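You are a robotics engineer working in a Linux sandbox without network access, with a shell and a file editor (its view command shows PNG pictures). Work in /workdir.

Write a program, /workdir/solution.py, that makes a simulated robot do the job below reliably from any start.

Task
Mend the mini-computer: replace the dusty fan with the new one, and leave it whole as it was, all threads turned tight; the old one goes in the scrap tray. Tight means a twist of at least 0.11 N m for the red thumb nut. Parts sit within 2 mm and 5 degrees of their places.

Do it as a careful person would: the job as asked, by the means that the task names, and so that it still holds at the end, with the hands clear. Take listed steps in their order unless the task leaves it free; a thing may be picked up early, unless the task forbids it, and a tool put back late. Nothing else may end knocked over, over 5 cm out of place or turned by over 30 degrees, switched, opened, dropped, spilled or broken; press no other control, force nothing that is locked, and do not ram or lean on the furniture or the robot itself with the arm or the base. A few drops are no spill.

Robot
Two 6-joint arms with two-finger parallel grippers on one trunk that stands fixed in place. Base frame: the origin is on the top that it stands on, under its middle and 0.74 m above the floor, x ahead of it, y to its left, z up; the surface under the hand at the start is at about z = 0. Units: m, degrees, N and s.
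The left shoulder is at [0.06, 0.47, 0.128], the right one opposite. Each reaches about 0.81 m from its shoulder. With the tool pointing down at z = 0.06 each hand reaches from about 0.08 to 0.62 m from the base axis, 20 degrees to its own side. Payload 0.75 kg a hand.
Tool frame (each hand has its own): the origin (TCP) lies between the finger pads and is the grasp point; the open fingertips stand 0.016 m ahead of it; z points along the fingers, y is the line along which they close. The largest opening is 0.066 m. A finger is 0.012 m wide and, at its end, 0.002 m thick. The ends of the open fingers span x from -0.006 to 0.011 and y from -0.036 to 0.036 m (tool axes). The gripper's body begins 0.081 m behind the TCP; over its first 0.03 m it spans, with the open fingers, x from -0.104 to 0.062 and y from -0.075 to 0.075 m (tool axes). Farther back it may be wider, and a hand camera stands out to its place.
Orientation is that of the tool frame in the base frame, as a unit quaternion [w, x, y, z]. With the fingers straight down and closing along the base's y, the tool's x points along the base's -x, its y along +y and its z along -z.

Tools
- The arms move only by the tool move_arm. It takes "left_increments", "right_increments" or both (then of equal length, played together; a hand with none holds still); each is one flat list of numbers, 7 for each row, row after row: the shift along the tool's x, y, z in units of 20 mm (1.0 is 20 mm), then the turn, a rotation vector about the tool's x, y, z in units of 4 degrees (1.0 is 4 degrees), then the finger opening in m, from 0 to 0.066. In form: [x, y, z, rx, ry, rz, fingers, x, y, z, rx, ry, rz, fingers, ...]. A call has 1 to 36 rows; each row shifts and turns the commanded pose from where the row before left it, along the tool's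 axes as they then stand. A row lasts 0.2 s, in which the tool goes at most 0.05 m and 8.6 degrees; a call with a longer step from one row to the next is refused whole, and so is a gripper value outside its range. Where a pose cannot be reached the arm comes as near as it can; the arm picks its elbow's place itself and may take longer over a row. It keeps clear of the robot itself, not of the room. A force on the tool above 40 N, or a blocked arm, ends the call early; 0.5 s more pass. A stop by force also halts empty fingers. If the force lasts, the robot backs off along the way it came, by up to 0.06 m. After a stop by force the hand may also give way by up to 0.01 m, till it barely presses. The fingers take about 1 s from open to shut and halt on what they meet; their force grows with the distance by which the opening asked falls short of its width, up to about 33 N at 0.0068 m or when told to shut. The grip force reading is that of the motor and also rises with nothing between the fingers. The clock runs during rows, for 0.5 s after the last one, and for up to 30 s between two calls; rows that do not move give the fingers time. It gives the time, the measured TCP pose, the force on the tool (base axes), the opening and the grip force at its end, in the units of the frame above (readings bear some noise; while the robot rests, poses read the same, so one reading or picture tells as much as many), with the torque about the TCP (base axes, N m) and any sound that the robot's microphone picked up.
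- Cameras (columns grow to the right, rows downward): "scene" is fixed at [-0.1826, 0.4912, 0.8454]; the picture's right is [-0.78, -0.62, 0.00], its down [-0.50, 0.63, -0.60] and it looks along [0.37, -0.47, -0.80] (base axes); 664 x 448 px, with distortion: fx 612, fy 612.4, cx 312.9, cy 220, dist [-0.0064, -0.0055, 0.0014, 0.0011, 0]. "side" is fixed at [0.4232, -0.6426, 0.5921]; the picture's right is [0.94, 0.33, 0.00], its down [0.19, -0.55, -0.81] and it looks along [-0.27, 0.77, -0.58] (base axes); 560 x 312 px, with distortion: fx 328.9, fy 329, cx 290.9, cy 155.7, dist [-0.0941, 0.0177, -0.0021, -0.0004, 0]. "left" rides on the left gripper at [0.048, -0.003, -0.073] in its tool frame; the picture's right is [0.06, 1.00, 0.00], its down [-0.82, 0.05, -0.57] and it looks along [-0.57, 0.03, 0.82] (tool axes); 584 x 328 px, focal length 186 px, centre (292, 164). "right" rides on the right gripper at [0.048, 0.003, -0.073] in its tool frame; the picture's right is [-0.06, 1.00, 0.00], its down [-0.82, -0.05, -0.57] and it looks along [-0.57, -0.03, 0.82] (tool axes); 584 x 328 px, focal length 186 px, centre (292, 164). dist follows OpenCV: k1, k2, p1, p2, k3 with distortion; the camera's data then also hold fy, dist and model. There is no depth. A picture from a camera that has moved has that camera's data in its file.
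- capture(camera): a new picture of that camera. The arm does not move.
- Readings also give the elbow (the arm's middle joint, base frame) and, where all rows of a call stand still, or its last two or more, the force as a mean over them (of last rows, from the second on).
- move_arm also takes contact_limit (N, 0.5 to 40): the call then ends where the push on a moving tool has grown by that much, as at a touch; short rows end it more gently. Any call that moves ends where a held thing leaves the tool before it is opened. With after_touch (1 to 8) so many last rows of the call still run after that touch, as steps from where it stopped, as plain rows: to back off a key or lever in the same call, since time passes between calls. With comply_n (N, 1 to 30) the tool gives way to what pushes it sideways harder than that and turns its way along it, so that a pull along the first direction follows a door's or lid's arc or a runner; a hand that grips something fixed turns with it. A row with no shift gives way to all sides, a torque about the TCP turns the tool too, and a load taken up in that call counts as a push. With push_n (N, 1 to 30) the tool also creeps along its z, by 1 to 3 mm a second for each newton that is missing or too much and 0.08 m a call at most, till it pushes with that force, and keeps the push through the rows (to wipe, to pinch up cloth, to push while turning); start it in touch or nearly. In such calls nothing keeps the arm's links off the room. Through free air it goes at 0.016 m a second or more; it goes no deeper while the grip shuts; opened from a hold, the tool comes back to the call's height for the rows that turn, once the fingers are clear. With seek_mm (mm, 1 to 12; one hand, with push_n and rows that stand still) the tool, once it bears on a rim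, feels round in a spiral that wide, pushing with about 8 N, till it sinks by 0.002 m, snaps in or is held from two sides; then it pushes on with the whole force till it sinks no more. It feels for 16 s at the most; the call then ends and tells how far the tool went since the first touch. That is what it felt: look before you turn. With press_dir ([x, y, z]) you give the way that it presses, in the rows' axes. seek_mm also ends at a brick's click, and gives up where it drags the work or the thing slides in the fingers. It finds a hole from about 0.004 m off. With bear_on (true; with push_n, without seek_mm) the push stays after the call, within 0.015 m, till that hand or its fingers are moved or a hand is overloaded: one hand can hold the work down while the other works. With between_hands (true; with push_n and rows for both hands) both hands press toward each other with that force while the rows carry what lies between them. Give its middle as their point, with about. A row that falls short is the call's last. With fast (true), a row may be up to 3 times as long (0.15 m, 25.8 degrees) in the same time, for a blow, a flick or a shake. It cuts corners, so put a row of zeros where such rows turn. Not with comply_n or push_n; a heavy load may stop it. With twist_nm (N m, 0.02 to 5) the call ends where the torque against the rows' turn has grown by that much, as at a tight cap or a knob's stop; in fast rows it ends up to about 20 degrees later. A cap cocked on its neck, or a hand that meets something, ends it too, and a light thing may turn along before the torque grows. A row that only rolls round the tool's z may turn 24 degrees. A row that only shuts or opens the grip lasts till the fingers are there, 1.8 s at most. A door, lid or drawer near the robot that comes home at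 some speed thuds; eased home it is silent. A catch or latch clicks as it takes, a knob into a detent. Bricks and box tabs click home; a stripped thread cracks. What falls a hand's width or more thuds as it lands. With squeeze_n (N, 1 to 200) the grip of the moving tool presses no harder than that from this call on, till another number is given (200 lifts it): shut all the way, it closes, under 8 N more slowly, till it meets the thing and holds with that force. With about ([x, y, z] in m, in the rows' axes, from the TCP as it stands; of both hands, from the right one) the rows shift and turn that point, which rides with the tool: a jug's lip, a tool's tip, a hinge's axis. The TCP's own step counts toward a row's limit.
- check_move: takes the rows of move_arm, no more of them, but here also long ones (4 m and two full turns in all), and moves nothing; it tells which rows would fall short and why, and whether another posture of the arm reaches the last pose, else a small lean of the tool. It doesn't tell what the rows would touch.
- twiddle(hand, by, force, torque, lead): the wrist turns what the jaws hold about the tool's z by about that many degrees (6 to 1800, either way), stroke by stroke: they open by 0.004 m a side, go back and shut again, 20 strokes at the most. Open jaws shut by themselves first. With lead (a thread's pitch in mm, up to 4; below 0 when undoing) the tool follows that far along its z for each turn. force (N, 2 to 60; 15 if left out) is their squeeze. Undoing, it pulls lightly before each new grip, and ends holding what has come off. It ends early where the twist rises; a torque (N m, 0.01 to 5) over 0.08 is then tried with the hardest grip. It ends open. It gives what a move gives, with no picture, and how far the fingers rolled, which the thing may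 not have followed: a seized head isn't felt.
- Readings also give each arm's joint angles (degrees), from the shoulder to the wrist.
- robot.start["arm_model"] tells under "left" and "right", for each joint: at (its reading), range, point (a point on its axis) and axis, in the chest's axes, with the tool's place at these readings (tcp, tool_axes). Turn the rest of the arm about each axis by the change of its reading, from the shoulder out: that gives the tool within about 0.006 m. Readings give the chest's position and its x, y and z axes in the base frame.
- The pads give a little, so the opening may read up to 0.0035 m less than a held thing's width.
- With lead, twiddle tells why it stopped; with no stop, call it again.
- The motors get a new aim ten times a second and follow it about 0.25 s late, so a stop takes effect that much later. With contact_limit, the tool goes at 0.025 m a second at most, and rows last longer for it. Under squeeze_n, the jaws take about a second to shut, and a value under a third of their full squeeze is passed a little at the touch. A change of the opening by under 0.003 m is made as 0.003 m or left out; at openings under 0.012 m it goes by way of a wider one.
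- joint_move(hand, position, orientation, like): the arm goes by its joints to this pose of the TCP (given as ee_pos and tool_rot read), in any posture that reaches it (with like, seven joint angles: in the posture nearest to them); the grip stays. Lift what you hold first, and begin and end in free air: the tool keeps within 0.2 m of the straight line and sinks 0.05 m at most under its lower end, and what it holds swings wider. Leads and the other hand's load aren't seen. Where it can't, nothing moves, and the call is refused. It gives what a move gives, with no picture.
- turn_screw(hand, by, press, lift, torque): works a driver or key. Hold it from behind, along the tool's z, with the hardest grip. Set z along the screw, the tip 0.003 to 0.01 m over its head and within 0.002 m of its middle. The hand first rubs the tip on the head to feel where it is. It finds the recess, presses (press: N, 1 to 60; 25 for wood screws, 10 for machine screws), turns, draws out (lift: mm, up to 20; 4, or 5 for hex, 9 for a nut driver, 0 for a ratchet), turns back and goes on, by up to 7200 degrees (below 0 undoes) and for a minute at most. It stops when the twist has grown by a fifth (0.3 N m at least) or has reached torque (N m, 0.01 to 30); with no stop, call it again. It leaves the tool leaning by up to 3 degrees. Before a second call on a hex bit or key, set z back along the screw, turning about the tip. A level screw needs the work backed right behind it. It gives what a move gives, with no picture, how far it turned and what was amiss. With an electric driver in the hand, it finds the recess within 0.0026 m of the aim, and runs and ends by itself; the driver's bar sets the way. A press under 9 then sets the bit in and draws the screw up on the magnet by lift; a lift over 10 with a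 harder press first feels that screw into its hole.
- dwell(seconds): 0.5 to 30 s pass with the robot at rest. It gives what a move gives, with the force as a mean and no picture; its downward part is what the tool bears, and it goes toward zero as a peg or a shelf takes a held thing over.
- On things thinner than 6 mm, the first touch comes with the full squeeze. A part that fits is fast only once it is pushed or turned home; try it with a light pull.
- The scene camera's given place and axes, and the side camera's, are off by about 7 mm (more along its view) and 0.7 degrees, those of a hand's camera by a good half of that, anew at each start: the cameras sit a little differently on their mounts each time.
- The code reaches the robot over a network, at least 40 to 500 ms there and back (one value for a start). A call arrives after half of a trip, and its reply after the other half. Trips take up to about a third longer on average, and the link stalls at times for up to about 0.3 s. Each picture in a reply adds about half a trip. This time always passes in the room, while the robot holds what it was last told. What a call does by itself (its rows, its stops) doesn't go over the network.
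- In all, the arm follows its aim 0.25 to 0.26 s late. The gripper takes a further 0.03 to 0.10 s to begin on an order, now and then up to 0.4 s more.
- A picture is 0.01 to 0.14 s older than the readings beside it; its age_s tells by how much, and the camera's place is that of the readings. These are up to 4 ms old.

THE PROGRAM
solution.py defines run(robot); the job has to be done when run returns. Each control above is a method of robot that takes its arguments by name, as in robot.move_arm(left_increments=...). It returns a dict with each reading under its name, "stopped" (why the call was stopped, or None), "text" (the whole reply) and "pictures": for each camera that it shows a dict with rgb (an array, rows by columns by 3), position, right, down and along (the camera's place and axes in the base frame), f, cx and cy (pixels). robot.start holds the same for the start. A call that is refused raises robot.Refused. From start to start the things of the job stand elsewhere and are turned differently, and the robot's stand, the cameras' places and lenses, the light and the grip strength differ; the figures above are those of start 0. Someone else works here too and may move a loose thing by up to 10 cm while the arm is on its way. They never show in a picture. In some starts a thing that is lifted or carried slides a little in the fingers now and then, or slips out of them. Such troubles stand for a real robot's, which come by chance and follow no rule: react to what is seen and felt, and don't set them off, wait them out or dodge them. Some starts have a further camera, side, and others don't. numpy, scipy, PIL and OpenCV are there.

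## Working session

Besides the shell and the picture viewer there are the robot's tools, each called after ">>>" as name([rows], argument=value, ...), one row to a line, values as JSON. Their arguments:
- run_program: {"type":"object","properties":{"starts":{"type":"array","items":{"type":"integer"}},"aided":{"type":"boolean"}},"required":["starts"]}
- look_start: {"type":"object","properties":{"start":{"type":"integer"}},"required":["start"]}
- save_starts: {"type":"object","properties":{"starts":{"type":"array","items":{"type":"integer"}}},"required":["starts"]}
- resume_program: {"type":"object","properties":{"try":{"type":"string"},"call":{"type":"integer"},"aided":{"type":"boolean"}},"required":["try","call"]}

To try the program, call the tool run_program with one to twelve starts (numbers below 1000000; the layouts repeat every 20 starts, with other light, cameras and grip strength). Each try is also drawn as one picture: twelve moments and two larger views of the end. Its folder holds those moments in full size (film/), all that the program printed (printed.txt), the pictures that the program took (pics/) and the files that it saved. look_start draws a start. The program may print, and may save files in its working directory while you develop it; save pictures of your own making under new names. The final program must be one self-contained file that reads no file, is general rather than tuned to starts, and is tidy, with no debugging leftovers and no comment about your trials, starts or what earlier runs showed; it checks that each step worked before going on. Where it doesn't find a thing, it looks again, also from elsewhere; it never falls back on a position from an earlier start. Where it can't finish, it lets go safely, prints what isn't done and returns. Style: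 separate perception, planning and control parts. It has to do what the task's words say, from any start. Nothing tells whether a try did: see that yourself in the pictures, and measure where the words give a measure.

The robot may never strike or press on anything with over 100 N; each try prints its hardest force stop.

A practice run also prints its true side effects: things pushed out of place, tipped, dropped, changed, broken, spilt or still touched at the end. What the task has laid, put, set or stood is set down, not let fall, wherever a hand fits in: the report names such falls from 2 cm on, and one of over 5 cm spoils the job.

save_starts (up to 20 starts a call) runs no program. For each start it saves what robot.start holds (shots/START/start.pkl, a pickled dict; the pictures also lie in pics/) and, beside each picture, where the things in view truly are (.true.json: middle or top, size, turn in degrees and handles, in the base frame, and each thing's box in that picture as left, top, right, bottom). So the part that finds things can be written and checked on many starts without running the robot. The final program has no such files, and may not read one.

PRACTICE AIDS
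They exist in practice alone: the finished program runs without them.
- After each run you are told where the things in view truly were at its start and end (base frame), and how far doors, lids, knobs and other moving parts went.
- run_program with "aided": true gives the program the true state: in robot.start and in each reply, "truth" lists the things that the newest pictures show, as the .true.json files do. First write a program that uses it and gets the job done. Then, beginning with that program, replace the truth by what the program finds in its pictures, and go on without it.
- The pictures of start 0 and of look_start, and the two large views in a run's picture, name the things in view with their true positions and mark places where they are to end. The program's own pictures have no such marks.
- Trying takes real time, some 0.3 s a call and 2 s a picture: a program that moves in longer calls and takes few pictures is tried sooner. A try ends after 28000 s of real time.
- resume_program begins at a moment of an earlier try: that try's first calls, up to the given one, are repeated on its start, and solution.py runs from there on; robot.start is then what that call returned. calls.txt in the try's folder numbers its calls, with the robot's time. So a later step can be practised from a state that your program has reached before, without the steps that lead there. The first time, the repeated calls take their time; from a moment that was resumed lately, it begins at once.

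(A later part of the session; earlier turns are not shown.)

```bash
cd /workdir; awk '$1>=96 && $1<=185' runs/017_start4/out.txt | cut -c1-150
```

```text
96 171 l go 1 [309.03 -12.88 102.  ] err [ 0.38  0.19  4.62 -0.68 -0.43  0.24] cj [-0.24 -3.14 -0.14 -0.03 -0.15  0.17]
96 171 === take_lid_off
96 171 hand for lid [-18.03  34.23  34.88  30.36] [-18.03  34.23  34.88  30.36]
97 174 l go 1 [308.65 -13.07 150.  ] err [-1.34 -0.54  0.44 -0.32  0.05  0.21] cj [-0.19 -0.82  0.26  0.06 -0.48  0.46]
98 178 l go 1 [250. 400. 220.] err [-1.38  0.51 -4.15  0.78  2.13 -0.35] cj [-0.25 -1.64  0.17  0.07  0.6  -0.19]
99 182 r go 1 [151.53  37.84 150.  ] err [ 0.43  1.14  2.7   0.56 -0.13 -0.24] cj [ 0.09 -0.2  -0.77  0.07 -0.   -0.19]
100 182 mount 0.93 <46.5 4.7 -61.5 y93.5 t1.7,-32.9>
100 182 see lid 0.99 278 <159.1 40.9 24.9 y-76.4 t-0.6,-1.0> v13
101 185 r go 1 [151.56  51.37 169.  ] err [-0.91 -0.01  2.84 -0.05 -0.09 -0.  ] cj [ 0.22 -0.09 -1.51 -0.03  0.66 -0.06]
102 185 see lid 1.00 279 <152.8 44.1 27.2 y-76.4 t-0.0,0.0> v14
103 188 r go 1 [151.01  52.07 119.  ] err [ 0.26 -0.87  2.07  0.57 -0.58 -0.02] cj [ 0.15 -0.44  0.25  0.05 -0.35  0.22]
104 188 see lid 0.99 259 <153.0 44.0 27.1 y-76.4 t-0.1,0.1> v15
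105 190 r go 1 [151.32  51.97  94.  ] err [ 0.69  0.63  1.06  0.52 -0.54  0.06] cj [ 0.15 -0.41 -0.   -0.25 -0.39  0.21]
106 190 see lid 0.99 223 <153.4 43.9 26.6 y-76.5 t0.0,0.0> v16
113 201 r go 5 [151.54  51.62  69.  ] err [ 0.05 -0.07  0.87  0.29  0.1   0.04] cj [ 0.02 -0.82 -0.86 -0.24  0.38 -0.18]
115 203 shut 41.70 24.80 [151.89  52.09  67.32]
117 208 r go 2 [151.89  52.09  87.32] err [-0.04 -1.41  0.7   1.09 -0.29  0.08] cj [ 0.06 -0.7  -0.91 -0.28  0.35  0.13]
118 209 r go 1 [151.93  53.5  111.36] err [ 0.53 -2.19  2.83  1.29 -0.13  0.18] cj [ 0.   -0.77 -1.33  0.08  0.61 -0.14]
119 209 held lid 0.82 95 <7.9 0.0 40.6 y179.8 t-0.1,-0.5>
120 214 r go 1 [ 440.54 -288.84  111.56] err [-0.41  0.6   1.81  0.38 -0.01 -0.16] cj [-0.16 -0.33 -1.35  0.07  0.69 -0.15]
121 216 r go 1 [ 440.54 -288.84   85.49] err [ 3.21  2.66  0.64 -0.26  0.96  0.03] cj [-0.04 -0.51 -0.03  0.19 -0.21  0.15]
122 216 held lid 0.81 94 <6.9 0.1 40.7 y179.3 t-0.0,-2.4>
124 220 r go 2 [ 440.86 -288.71   50.34] err [-0.18 -0.34  0.08  0.09 -0.38 -0.37] cj [ 0.22 -0.37 -0.91 -0.23  0.21  0.33]
125 221 sink [ 440.85 -288.56   46.24] to 28.34 lean 0.00 [-10.4, -4.5, -1.5]
126 222 sink [ 440.86 -288.66   44.44] to 28.34 lean 0.25 [-6.7, -3.6, 1.2]
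127 224 sink [ 440.87 -288.66   42.43] to 28.34 lean 0.48 [-6.0, -2.3, 3.2]
128 225 sink [ 440.97 -288.66   42.13] to 28.34 lean 0.98 [-9.3, -4.0, 6.4]
132 232 r go 2 [ 441.37 -289.06   72.43] err [ 0.38  0.56 -0.91  0.12 -0.07  0.17] cj [ 0.1  -2.49  0.   -0.16  0.17 -0.04]
133 234 r go 1 [ 440.99 -289.61  102.  ] err [-0.43  1.04 -0.47  0.3   0.01  0.02] cj [-0.14 -2.52  0.15  0.16 -0.06 -0.14]
133 234 === scrap_old_fan
133 234 hand for dusty fan [34.97 34.3 ] [ 23.71 -90.  ]
134 236 r go 1 [ 441.42 -290.66  150.  ] err [ 0.24  0.39 -1.03 -0.38  0.34 -0.03] cj [-0.01 -2.1  -1.18 -0.04  0.39  0.06]
135 239 r go 1 [ 250. -400.  220.] err [ 4.3   0.48 -1.66 -0.08  0.75 -0.38] cj [-0.5  -0.77 -0.42  0.03  0.37 -0.07]
137 245 l go 1 [149.67  59.4  143.  ] err [ 0.52 -6.17  2.38 -0.2  -0.06  0.03] cj [ 0.13  0.34 -1.5   0.05  0.16 -0.03]
138 245 see computer 0.08 7 <43.8 103.5 -14.3 y-95.0 t-0.2,-1.0> v19
138 245 SETBACK the computer is not where it was
138 245 === setback138
141 249 l go 2 [149.26  64.67 150.  ] err [-0.53 -0.26  2.28 -0.42 -0.18  0.09] cj [ 0.04 -0.66 -0.24 -0.11  0.36  0.75]
142 253 l go 1 [250. 400. 220.] err [ 1.32  1.78 -1.7   0.19  0.13  0.25] cj [-0.72 -1.4  -0.3   0.01  0.15 -0.41]
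144 253 spot computer <321.3 -94.6 -6.7 y-52.1 t0.6,-0.4>
144 253 hand for dusty fan [-90.    32.87] [ 23.71 -90.  ]
146 261 r go 1 [311.51 -81.99 143.  ] err [ 0.25 -1.77 -3.27 -0.4   0.03  0.42] cj [ 0.13 -0.34 -0.66 -0.16  0.13 -0.4 ]
147 261 see computer 0.96 119 <305.6 -92.5 1.1 y-54.7 t1.2,0.4> v20
148 264 r go 1 [297.  -82.4  93. ] err [ 0.75  0.32 -2.22 -0.4   0.54 -0.35] cj [-0.04 -0.34 -0.03  0.22 -0.05  0.04]
149 264 see computer 0.88 88 <306.3 -96.0 -0.7 y-54.9 t-0.0,-0.6> v21
150 267 r go 1 [296.38 -82.6   68.  ] err [-1.53  0.51 -1.68 -0.34 -0.05  0.53] cj [-0.11 -0.12 -0.04 -0.02  0.   -0.11]
151 267 see computer 0.88 66 <305.7 -95.9 -0.5 y-54.9 t0.1,-0.2> v22
152 270 r go 1 [296.3  -82.81  43.  ] err [-0.57  0.71  0.4   0.1  -0.29  0.2 ] cj [ 0.15 -0.24  0.07 -0.19 -0.22 -0.31]
154 272 shut 49.30 15.90 [296.67 -83.43  41.89]
156 277 r go 2 [296.67 -83.43  61.89] err [ 0.8   0.32 -0.32  0.45 -0.13 -0.2 ] cj [ 0.03 -2.43 -0.61 -0.05  0.26 -0.08]
157 279 r go 1 [295.87 -83.74  98.  ] err [ 0.72  1.53  0.16  0.02 -0.17 -0.07] cj [-0.02 -2.2  -1.01 -0.16  0.32 -0.12]
158 279 held dusty fan 0.85 96 <-0.5 -0.0 19.1 y-0.3 t0.4,-0.1>
159 282 r go 1 [220.48  24.74  98.  ] err [-1.83  0.93  0.28 -0.01 -0.08  0.39] cj [ 0.28 -0.18 -1.17 -0.13  0.41 -0.24]
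160 285 r go 1 [220.48  24.74  64.12] err [ 0.16  3.24  1.83 -0.65  0.18 -0.02] cj [ 0.13 -0.53  0.26  0.17 -0.33 -0.4 ]
161 285 held dusty fan 0.86 96 <-0.3 0.0 18.9 y-0.5 t0.1,0.3>
163 289 r go 2 [220.36  24.72  28.93] err [ 0.67 -1.34  0.44  0.15  0.04 -0.36] cj [ 0.13 -0.53 -0.4  -0.31 -0.15  0.44]
164 290 sink [220.29  25.56  24.08] to 6.93 lean 0.00 [-3.1, -12.4, 0.7]
165 292 sink [219.8   26.16  22.68] to 6.93 lean 0.34 [0.6, 3.8, 3.6]
166 293 sink [219.4   24.57  18.28] to 6.93 lean 0.00 [-4.3, -12.7, 2.7]
167 294 sink [219.5   25.37  18.28] to 6.93 lean 0.44 [-3.9, -10.5, 5.6]
168 295 sink [219.51  25.47  18.17] to 6.93 lean 0.94 [-0.2, -2.0, 12.1]
173 304 r go 3 [219.31  25.37  46.87] err [-0.2  -1.04 -1.42  0.1  -0.06  0.44] cj [ 0.05 -2.43 -0.12 -0.07 -0.07  0.13]
174 306 r go 1 [219.51  26.41 102.  ] err [1.31 1.32 4.69 0.11 0.02 0.01] cj [ 0.05 -2.39 -1.27 -0.06  0.51 -0.  ]
174 306 hand for dusty fan [34.13 34.3 ] [ 23.71 -90.  ]
175 308 r go 1 [218.21  25.09 150.  ] err [-0.52 -0.42 -1.51  0.36  0.04 -0.15] cj [ 0.05  0.16 -1.49  0.05  0.62 -0.11]
176 313 r go 1 [ 250. -400.  220.] err [ 4.56  3.07 -4.83 -0.57  0.99 -0.05] cj [ 0.57 -0.58 -0.4  -0.16  0.21  0.63]
177 318 l go 1 [219.29  26.08 120.  ] err [ 1.21  0.28  5.73 -0.8  -0.32  0.69] cj [-0.01 -0.47 -0.27 -0.02 -0.09  0.15]
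178 318 see dusty fan 0.93 127 <215.1 21.4 0.3 y140.8 t-0.5,1.8> v25
180 322 l go 2 [217.28  22.07  70.26] err [-1.01 -1.24  1.3  -0.25 -0.48  0.61] cj [-0.08 -0.68  0.24  0.2   0.15  0.24]
181 322 see dusty fan 0.87 118 <215.9 20.8 -0.3 y141.5 t0.3,-1.1> v26
182 324 l go 1 [215.1   20.53  44.72] err [ 0.2  -0.38 -2.89  0.27  0.04 -0.12] cj [-0.   -0.18  0.05 -0.07 -0.38  0.57]
183 324 see dusty fan 0.80 109 <215.9 20.8 -0.8 y141.4 t-0.2,-1.0> v27
```

View /workdir/runs/017_start4/film.png

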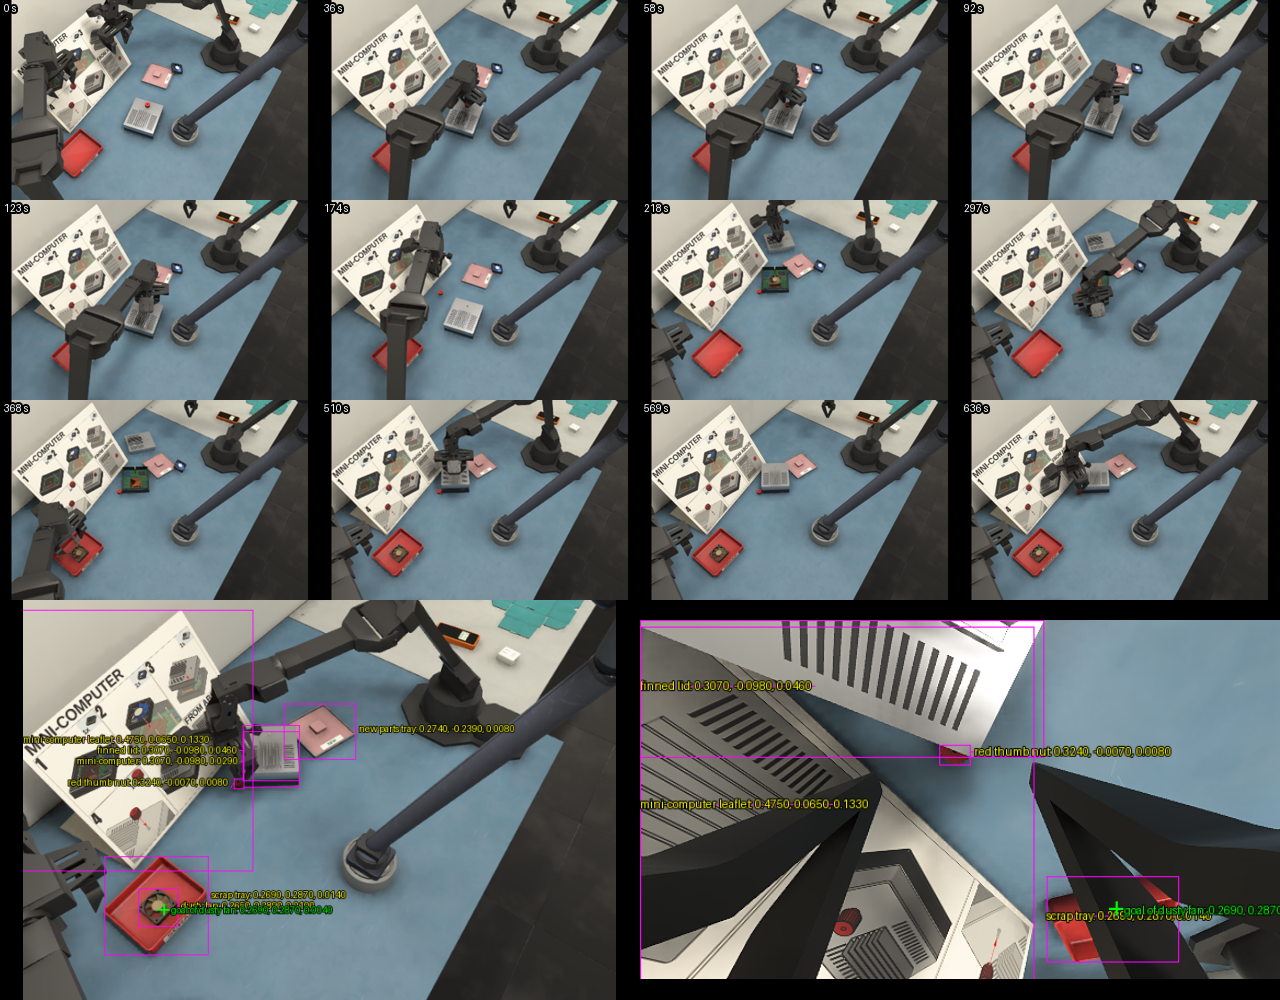

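```bash
cd /workdir; awk '$1>=163 && $1<=190' runs/017_start1/out.txt | cut -c1-130; echo; awk '$1>=6 && $1<=32' runs/017_start2/out.txt | grep -v sink| cut -c1-130;  awk '$1>=186 && $1<=230' runs/017_start2/out.txt | grep -v sink| cut -c1-330; echo;  awk '$1>=97 && $1<=97 || $1>=175' runs/017_start3/out.txt | cut -c1-150 | head -40
```

```text
163 274 see dusty fan 0.92 124 <307.5 320.1 3.5 y9.3 t-0.2,1.5> v26
163 274 in tray <2.3 2.4 3.5 y-90.0 t1.5,-0.0>
163 274 === fit_new_fan
163 274 hand for new fan [-90.    16.15] [34.16 34.95]
164 276 l go 1 [307.49 322.5  150.  ] err [-0.41 -1.13 -1.22  0.04 -0.11  0.21] cj [ 0.26 -1.36 -0.95 -0.23  0.27  0.35]
165 278 l go 1 [250. 400. 220.] err [ 0.22 -0.97 -0.55 -0.1   0.41 -0.23] cj [ 0.01 -1.02 -1.08  0.01  0.4  -0.18]
167 282 r go 1 [ 245.29 -278.29  125.52] err [ 2.86  0.73 -1.95  0.09  0.25  0.15] cj [-0.48  0.5  -0.23  0.55 -0.05 -0.99]
168 282 see new fan 0.94 127 <251.9 -275.2 4.6 y5.3 t12.5,-0.3> v27
169 285 r go 1 [ 251.61 -290.5    72.92] err [ 2.16 -0.6  -0.13 -0.12 -0.54 -0.28] cj [-0.09  0.5  -0.22  0.07 -0.52 -0.59]
170 285 see new fan 0.96 130 <251.6 -275.2 4.6 y5.7 t12.8,0.3> v28
171 288 r go 1 [ 251.77 -285.28   48.47] err [-0.71  0.63 -0.02  0.16  0.44  0.45] cj [-0.35  0.7  -0.39  0.64 -0.11 -1.49]
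172 288 see new fan 0.95 129 <251.4 -275.5 5.1 y5.6 t13.2,0.1> v29
178 297 r go 5 [ 251.44 -280.09   24.56] err [-0.49 -0.4  -0.27  0.26 -0.27  0.06] cj [-0.52  0.46 -1.22  0.37  0.45 -1.12]
180 300 shut 49.30 15.90 [ 251.99 -278.61   25.62]
182 304 r go 2 [ 251.99 -278.61   45.62] err [ 0.18  0.09 -3.49 -0.72  1.33  0.57] cj [-0.47 -0.4  -0.4   0.52 -0.46 -1.2 ]
183 306 r go 1 [ 251.8 -278.7   98. ] err [ 0.39 -2.24  0.3  -0.17 -0.74  0.46] cj [-0.17  0.44 -1.01 -0.2   0.11 -0.72]
184 306 held new fan 0.87 98 <0.6 0.0 20.5 y0.4 t-0.8,-0.3>
186 312 r go 2 [183.57 -25.21  98.  ] err [-0.06 -2.67  0.41  0.8  -0.5   0.16] cj [-0.13 -0.5  -0.56  0.35 -0.17 -0.71]
187 313 r go 1 [183.57 -25.21  88.5 ] err [-0.64 -4.87 -3.46 -0.23 -0.16  0.06] cj [-0.15 -0.52  0.35 -0.02 -0.55 -0.75]
188 313 held new fan 0.79 90 <0.6 0.1 20.4 y0.3 t-1.1,-0.2>
188 313 see computer 0.50 33 <198.1 -58.5 -0.8 y-100.8 t0.6,-1.3> v31
188 313 SETBACK the computer is not where it was
188 313 === setback188
189 316 r go 1 [184.21 -20.34 111.97] err [ 0.53 -1.37  1.24  1.1  -0.56 -0.32] cj [-0.15 -0.42 -0.6   0.09  0.02 -0.36]
190 319 r go 1 [325.08 -44.22  98.  ] err [-1.73  2.75  1.22  0.35 -0.24 -0.1 ] cj [-0.   -0.36 -0.75 -0.04 -0.2  -0.15]

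6 10 === lay_new_fan_ready
6 10 hand for new fan [-90.    16.23] [ 33.18 -90.  ]
7 15 r go 1 [149.36  67.83 150.  ] err [ 3.56 -0.37  4.9   0.4  -0.11 -0.26] cj [ 0.04 -0.22 -1.14  0.05  0.5  -0.3 ]
8 15 mount 0.93 <49.0 4.0 -72.4 y93.8 t2.1,-32.7>
8 15 see lid 1.00 252 <165.7 119.7 27.8 y-13.8 t-0.1,2.4> v0
9 19 r go 1 [ 268.54 -265.52  135.52] err [-0.01  0.61  1.88  0.32 -0.11 -0.14] cj [-0.09 -1.29 -0.04  0.19 -0.15 -0.08]
10 19 see new fan 0.83 113 <290.5 -274.7 9.6 y45.7 t4.7,-9.6> v1
11 22 r go 1 [ 278.76 -280.49   78.41] err [-0.64  0.31 -1.76 -0.17  0.14  0.33] cj [ 0.17  0.05  0.06 -0.06 -0.31  0.42]
12 22 see new fan 0.91 125 <290.1 -273.7 8.0 y47.0 t9.9,-10.6> v2
13 25 r go 1 [ 281.83 -281.49   51.56] err [ 0.53  0.09 -0.35 -0.1   0.11  0.03] cj [-0.15  0.26 -0.1   0.22 -0.21 -0.2 ]
14 25 see new fan 0.95 129 <290.6 -272.8 7.0 y47.2 t12.2,-12.2> v3
15 27 r go 1 [ 286.3  -277.05   26.12] err [-0.76 -0.28 -0.63  0.17 -0.28  0.19] cj [-0.1   0.12  0.32  0.28 -0.82 -0.42]
17 30 shut 49.00 15.80 [ 286.67 -277.03   26.81]
18 32 r go 1 [ 286.67 -277.03   46.81] err [-0.94 -1.11 -0.25 -0.13 -0.01  0.22] cj [ 0.14 -1.47 -0.91 -0.11  0.53  0.19]
19 35 r go 1 [ 287.61 -275.93   98.  ] err [-0.16  0.74  0.68  0.36 -0.13 -0.08] cj [ 0.17 -0.09 -0.82  0.1   0.31  0.17]
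20 35 held new fan 0.87 97 <0.2 -0.1 20.2 y-0.1 t-0.1,-0.5>
21 38 r go 1 [215.02 -54.6   98.  ] err [ 1.28  1.23  2.03  0.06 -0.19 -0.24] cj [ 0.14  0.   -1.38 -0.06  0.65 -0.17]
22 41 r go 1 [215.02 -54.6   65.2 ] err [-0.03 -0.33  2.81 -0.04 -0.17  0.04] cj [-0.03 -0.28  0.19 -0.08 -0.43  0.27]
23 41 held new fan 0.86 96 <0.2 -0.0 20.2 y-0.1 t-0.2,-0.6>
24 43 r go 1 [215.   -54.56  30.19] err [ 0.37  0.36 -0.18  0.02  0.12 -0.02] cj [ 0.06 -0.17  0.05  0.05 -0.37  0.14]
31 53 r go 1 [212.69 -56.83  49.84] err [ 0.17 -0.66  3.48  0.63 -0.48 -0.39] cj [ 0.   -2.31 -0.75  0.04  0.11  0.12]
32 55 r go 1 [212.52 -56.18 102.  ] err [-0.04  0.42 -0.9  -0.05 -0.02  0.03] cj [ 0.01 -2.16 -0.8   0.01  0.05  0.14]
32 55 hand for new fan [34.1  34.81] [ 33.18 -90.  ]
32 55 === take_nut_off
187 316 shut 49.30 16.00 [207.1  -52.06  20.26]
188 319 l go 1 [207.1  -52.06  40.26] err [ 0.03  2.16 -0.41 -0.9  -0.51  0.03] cj [-0.23 -0.53 -1.01 -0.03  0.39  0.39]
189 321 l go 1 [207.07 -54.22  98.  ] err [ 1.64 -0.78  3.01 -0.37 -0.2  -0.13] cj [-0.15 -2.72 -1.38 -0.12  0.46  0.35]
190 321 held new fan 0.83 94 <-1.4 0.0 19.5 y0.2 t-0.1,-0.6>
192 327 l go 2 [153.43 128.92  98.  ] err [-0.09 -2.65 -1.02  1.01  0.31 -0.05] cj [-0.25 -1.56 -0.57  0.31  0.15  0.45]
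193 328 l go 1 [153.43 128.92  87.49] err [ 0.    0.66 -1.23  0.22 -0.25 -0.16] cj [-0.   -0.2  -1.22 -0.03  0.06  0.58]
194 328 held new fan 0.73 82 <-1.4 0.0 19.4 y0.3 t-0.1,-0.8>
194 328 see computer 0.40 19 <169.5 122.9 0.0 y-18.8 t0.1,0.3> v36
194 328 SETBACK the computer is not where it was
194 328 === setback194
195 331 l go 1 [153.43 128.26 108.71] err [-0.05  0.56 -1.92  0.15  0.2   0.13] cj [-0.1  -1.88 -1.03  0.04  0.31  0.55]
196 334 l go 1 [153.93  25.47  98.  ] err [-0.13  0.07  0.74 -0.04 -0.02 -0.08] cj [ 0.01 -0.28 -1.04 -0.04  0.36  0.13]
197 336 l go 1 [153.93  25.47  64.42] err [-0.38  1.32 -1.83  0.32  0.04  0.  ] cj [ 0.04 -0.2  -0.33 -0.06  0.06  0.17]
198 336 held new fan 0.84 95 <-1.4 0.0 19.4 y0.3 t-0.1,-0.5>
199 338 l go 1 [153.9   25.45  29.41] err [ 0.13 -0.35  0.79 -0.07 -0.27 -0.14] cj [ 0.14 -0.28 -0.37 -0.24  0.05  0.64]
206 348 l go 1 [151.87  25.7   50.6 ] err [-0.65 -1.34  3.39 -0.32  0.17 -0.31] cj [-0.25 -2.12 -1.37 -0.    0.65  0.25]
207 350 l go 1 [152.52  27.03 102.  ] err [ 0.78  0.32  1.05 -0.41 -0.07  0.17] cj [ 0.03 -2.47 -1.02  0.02  0.24  0.3 ]
210 354 l go 1 [152.14  26.32 140.  ] err [-0.75 -0.47 -2.67 -0.03  0.08  0.16] cj [-0.21 -2.33 -0.72  0.02 -0.21  0.38]
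211 356 l go 1 [152.9   26.78 150.  ] err [-0.29 -0.01  0.63  0.09  0.06  0.01] cj [-0.15 -2.06 -1.25  0.02  0.32  0.44]
213 361 l go 2 [250. 400. 220.] err [-0.28 -0.91 -2.95  0.51  1.3   0.29] cj [ 0.1  -1.37  0.11  0.2   0.18  0.49]
215 361 spot computer <165.1 134.1 -15.2 y-15.1 t-0.1,-0.1>
215 361 hand for new fan [33.96 34.65] [ 33.21 -90.  ]
216 367 l go 1 [154.11  27.92 120.  ] err [-0.12 -1.31 -1.16 -0.14 -0.16 -0.38] cj [ 0.14  0.   -1.3  -0.11  0.37  0.36]
217 367 see new fan 0.94 127 <153.1 27.9 0.2 y-22.7 t0.3,0.9> v38
220 372 l go 3 [154.21  27.51  70.14] err [ 0.2   0.96  0.29 -0.23 -0.28  0.16] cj [-0.17 -0.36 -1.06 -0.42  0.81  0.84]
221 372 see new fan 1.00 73 <91.3 24.5 0.7 y68.7 t-0.0,0.6> v39
223 376 l go 2 [154.    26.55 102.  ] err [ 1.36  1.93 -0.35 -0.61 -0.47  0.29] cj [ 0.06 -2.25 -1.11  0.09  0.34  0.29]
224 378 l go 1 [ 91.77  24.5  102.  ] err [ 0.44 -1.75 -1.66  0.01  0.12 -0.06] cj [ 0.15 -1.91 -0.7   0.22  0.14  0.61]
225 381 l go 1 [91.77 24.5  45.68] err [-0.55  1.25 -1.55  0.04 -0.11 -0.27] cj [-0.14 -0.26 -0.26  0.09 -0.2   0.18]
226 381 see new fan 0.81 110 <92.4 20.5 -0.0 y68.7 t0.2,0.4> v40
227 382 t: 382.5 | left hand out of reach, approached as far as the arm can: row 5 (row 5: the arm would meet the robot's body; short by 0.005 m and 0.0 degrees) | left joints allow a turn about the tool's z of: [30.0, 0.0]
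228 383 SETBACK the left arm stopped short: out of reach
228 383 === setback228
230 387 l go 1 [ 92.63  22.74 140.  ] err [-0.96  0.71  1.34 -0.22  0.06 -0.37] cj [ 0.24 -2.26 -0.84 -0.26  0.2   0.31]
230 387 hand for new fan [34.22 34.49] [ 33.21 -90.  ]

97 175 l go 1 [139.53 -63.59 102.  ] err [-0.05 -0.19 -1.22 -0.04 -0.12 -0.16] cj [-0.08 -2.84 -0.7  -0.04 -0.05 -0.13]
97 175 === take_lid_off
97 175 hand for lid [ 12.41  21.35  34.51 -17.54] [ 12.41  21.35  34.51 -17.54]
175 302 held new fan 0.68 77 <-0.7 -0.1 20.0 y0.3 t-0.2,0.4>
175 302 see computer 0.92 68 <146.2 73.2 0.8 y-99.1 t-0.7,-0.2> v32
176 304 r go 1 [147.99  89.8   60.02] err [ 1.06 -0.49 -2.83 -0.09 -0.11 -0.24] cj [ 0.13 -0.67  0.14  0.11 -0.49  0.25]
177 304 held new fan 0.67 76 <-0.6 -0.1 19.9 y0.3 t-0.3,0.4>
177 304 see computer 0.97 69 <145.9 74.9 0.3 y-99.1 t-0.2,0.2> v33
177 304 r aim 0 miss [1.5  0.91 0.02] turn -0.20 cj [ 0.13 -0.67  0.14  0.11 -0.49  0.25]
178 310 r aim 1 miss [0.69 0.03 0.01] turn -0.08 cj [ 0.04 -0.76 -0.29 -0.05 -0.07  0.09]
179 315 r aim 2 miss [ 0.82 -0.24  0.01] turn -0.10 cj [-0.04 -0.79 -0.43 -0.07  0.09  0.1 ]
180 321 r aim 3 miss [0.21 0.33 0.01] turn 0.28 cj [-0.01 -0.82 -1.15 -0.19  0.63 -0.14]
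181 326 r aim 4 miss [-0.01 -0.07 -0.  ] turn -0.25 cj [-0.08 -0.94 -0.26  0.01 -0.14  0.03]
181 326 seated at 42.89
182 328 sink [148.42  90.69  55.92] to 50.89 lean 0.17 [-0.5, 0.0, 1.9]
183 329 sink [148.22  90.59  53.11] to 50.89 lean 0.00 [1.7, 6.9, 3.6]
184 330 sink [148.31  90.28  50.51] to 50.89 lean 0.43 [0.7, 4.4, 4.0]
185 331 sink [147.71  90.25  46.72] to 38.89 lean 0.00 [-3.0, -19.0, -2.3]
186 332 sink [148.01  90.46  44.85] to 38.89 lean 0.00 [-0.2, 0.1, 5.7]
187 334 sink [148.11  90.45  43.75] to 38.89 lean 0.36 [-3.3, -18.4, 2.4]
188 335 sink [148.11  90.45  43.75] to 38.89 lean 0.77 [-1.2, -1.3, 11.6]
189 336 sink [148.11  90.65  43.65] to 38.89 lean 1.10 [-3.3, -20.9, 9.2]
189 336 placed <-15.9 -0.2 23.7 y-179.9 t0.7,-0.8>
193 343 r go 2 [148.49  91.14  71.66] err [ 0.14 -0.44  2.29  0.57  0.05  0.05] cj [-0.1  -0.56 -1.09  0.01  0.48 -0.19]
194 345 r go 1 [148.35  91.58 102.  ] err [1.07 0.35 1.01 0.45 0.65 0.04] cj [-0.07 -0.24 -1.29  0.24  0.45  0.3 ]
195 345 see computer 0.99 112 <146.3 75.3 0.5 y-99.1 t0.4,-0.1> v34
196 345 see new fan 0.82 112 <148.4 90.5 22.9 y81.3 t-0.5,-0.3> v35
196 345 fan sits <-16.2 -0.2 22.9 y-179.6 t0.3,-0.4>
196 345 === put_lid_on
196 345 hand for lid [ 15.99 -90.    28.44 -90.  ] [ 30.26  25.02  34.32 -29.87]
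196 345 SETBACK the right arm cannot reach there
196 345 === setback196
198 347 SETBACK the right arm cannot reach there
198 347 === setback198
200 350 r go 1 [147.46  91.07 140.  ] err [-1.65  0.89 -0.19  0.05  0.22  0.08] cj [-0.24  1.37 -4.49  0.48  2.01  0.35]
200 350 hand for lid [ 15.99 -90.    28.44 -90.  ] [ 30.26  25.02  34.32 -29.87]
200 350 SETBACK the right arm cannot reach there
200 350 === setback200
201 351 hand for lid [ 15.99 -90.    28.44 -90.  ] [ 30.26  25.02  34.32 -29.87]
201 351 SETBACK the right arm cannot reach there
```

```bash
cd /workdir && ls . src dev runs | head -120 && wc -l src/*.py && cat src/a_geometry.py
```

```text
.:
dev
pics
runs
shots
solution.py
src
start0

dev:
arm.py
base.pkl
build.py
build.sh
e1.py
e2.py
e3.py
e4.py
e5.py
e6.py
e7.py
e8.py
ex_lib.py
fing.pkl
hooks.py
kin.pkl
kin.py
lg.py
mont.py
nl.py
s1.py
s2.py
t1.py
t10.py
t11.py
t12.py
t13.py
t14.py
t15.py
t16.py
t17.py
t18.py
t19.py
t2.py
t20.py
t3.py
t4.py
t5.py
t6.py
t6b.py
t7.py
t8.py
t9.py
vis.py
x1.py

runs:
002_start0
003_start0
003_start1
003_start3
003_start7
003_start8
004_start0
004_start8
005_start0
006_start0
007_start0
007_start1
007_start8
008_start0
008_start8
009_start0
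010_start0
011_start0
013_start0
014_start1
014_start2
015_start1
016_start1
017_start1
017_start2
017_start3
017_start4

src:
a_geometry.py
b_perception.py
c_planning.py
d_control.py
e_job.py
  115 src/a_geometry.py
  405 src/b_perception.py
  186 src/c_planning.py
  246 src/d_control.py
  378 src/e_job.py
 1330 total
"""Mend the mini-computer: nut off, lid off, dusty fan to the scrap tray, new fan in, lid on, nut tight.

Parts of this file: geometry, perception, planning, control, and the job that ties them together.
Lengths are in metres. Angles are in degrees, except joint angles, which are in radians.
"""
import copy
import itertools
import math
from collections import namedtuple

import cv2
import numpy as np
from scipy.spatial.transform import Rotation

MM = 0.001

# ---------------------------------------------------------------------------------------------------------------------
# Geometry
# ---------------------------------------------------------------------------------------------------------------------

X, Y, Z = np.eye(3)


def pose(rotation=None, position=(0, 0, 0)):
    result = np.eye(4)
    if rotation is not None:
        result[:3, :3] = rotation
    result[:3, 3] = position
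    return result


def rotation_by(vector):
    """The rotation matrix of a rotation vector in radians."""
    return cv2.Rodrigues(np.asarray(vector, float))[0]


def rotation_vector(frame):
    return Rotation.from_matrix(frame[:3, :3]).as_rotvec()


def nearest_rotation(axes):
    left, _, right = np.linalg.svd(np.array(axes, float).T)
    return left @ right


def level(x=0.0, y=0.0, z=0.0, yaw=0.0):
    return pose(rotation_by(Z * math.radians(yaw)), (x, y, z))


def pointing_down(x=0.0, y=0.0, z=0.0, yaw=0.0):
    """A tool pose with the fingers straight down and the hand camera looking along the yaw."""
    return level(x, y, z, yaw) @ np.diag([-1.0, 1.0, -1.0, 1.0])


def inverse(frame):
    return pose(frame[:3, :3].T, -frame[:3, :3].T @ frame[:3, 3])


def carry(frame, points):
    return np.asarray(points, float) @ frame[:3, :3].T + frame[:3, 3]


def raised(frame, height):
    return level(z=height) @ frame


def yaw_of(frame):
    return math.degrees(math.atan2(frame[1, 0], frame[0, 0]))


def tilt_of(frame):
    return math.degrees(math.acos(min(1.0, abs(frame[2, 2]))))


def levelled(frame, height):
    return level(frame[0, 3], frame[1, 3], height, yaw_of(frame))


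def with_yaw(frame, yaw):
    return level(*frame[:3, 3], yaw)


def offset_between(goal, frame):
    """The shift and the turn (radians) that take a frame to its goal, as six numbers."""
    return np.r_[goal[:3, 3] - frame[:3, 3], rotation_vector(goal @ inverse(frame))]


def apart(first, second):
    """How far two frames lie apart, seen from above."""
    return float(np.linalg.norm((first - second)[:2, 3]))


def turn_between(goal, frame):
    """The turn about the vertical, in degrees, that takes a frame to its goal."""
    return (yaw_of(goal) - yaw_of(frame) + 180) % 360 - 180


def unit(vectors):
    return vectors / np.maximum(np.linalg.norm(vectors, axis=-1, keepdims=True), 1e-12)


def grid(*axes):
    return np.stack(np.meshgrid(*axes, indexing="ij"), -1).reshape(-1, len(axes))


def spread(half, step):
    count = int(half / step + 1e-6)
    return step * np.arange(-count, count + 1)


def ring(radius, count):
    angles = np.arange(count) * 2 * math.pi / count
    return radius * np.stack([np.cos(angles), np.sin(angles), 0 * angles], 1)
```

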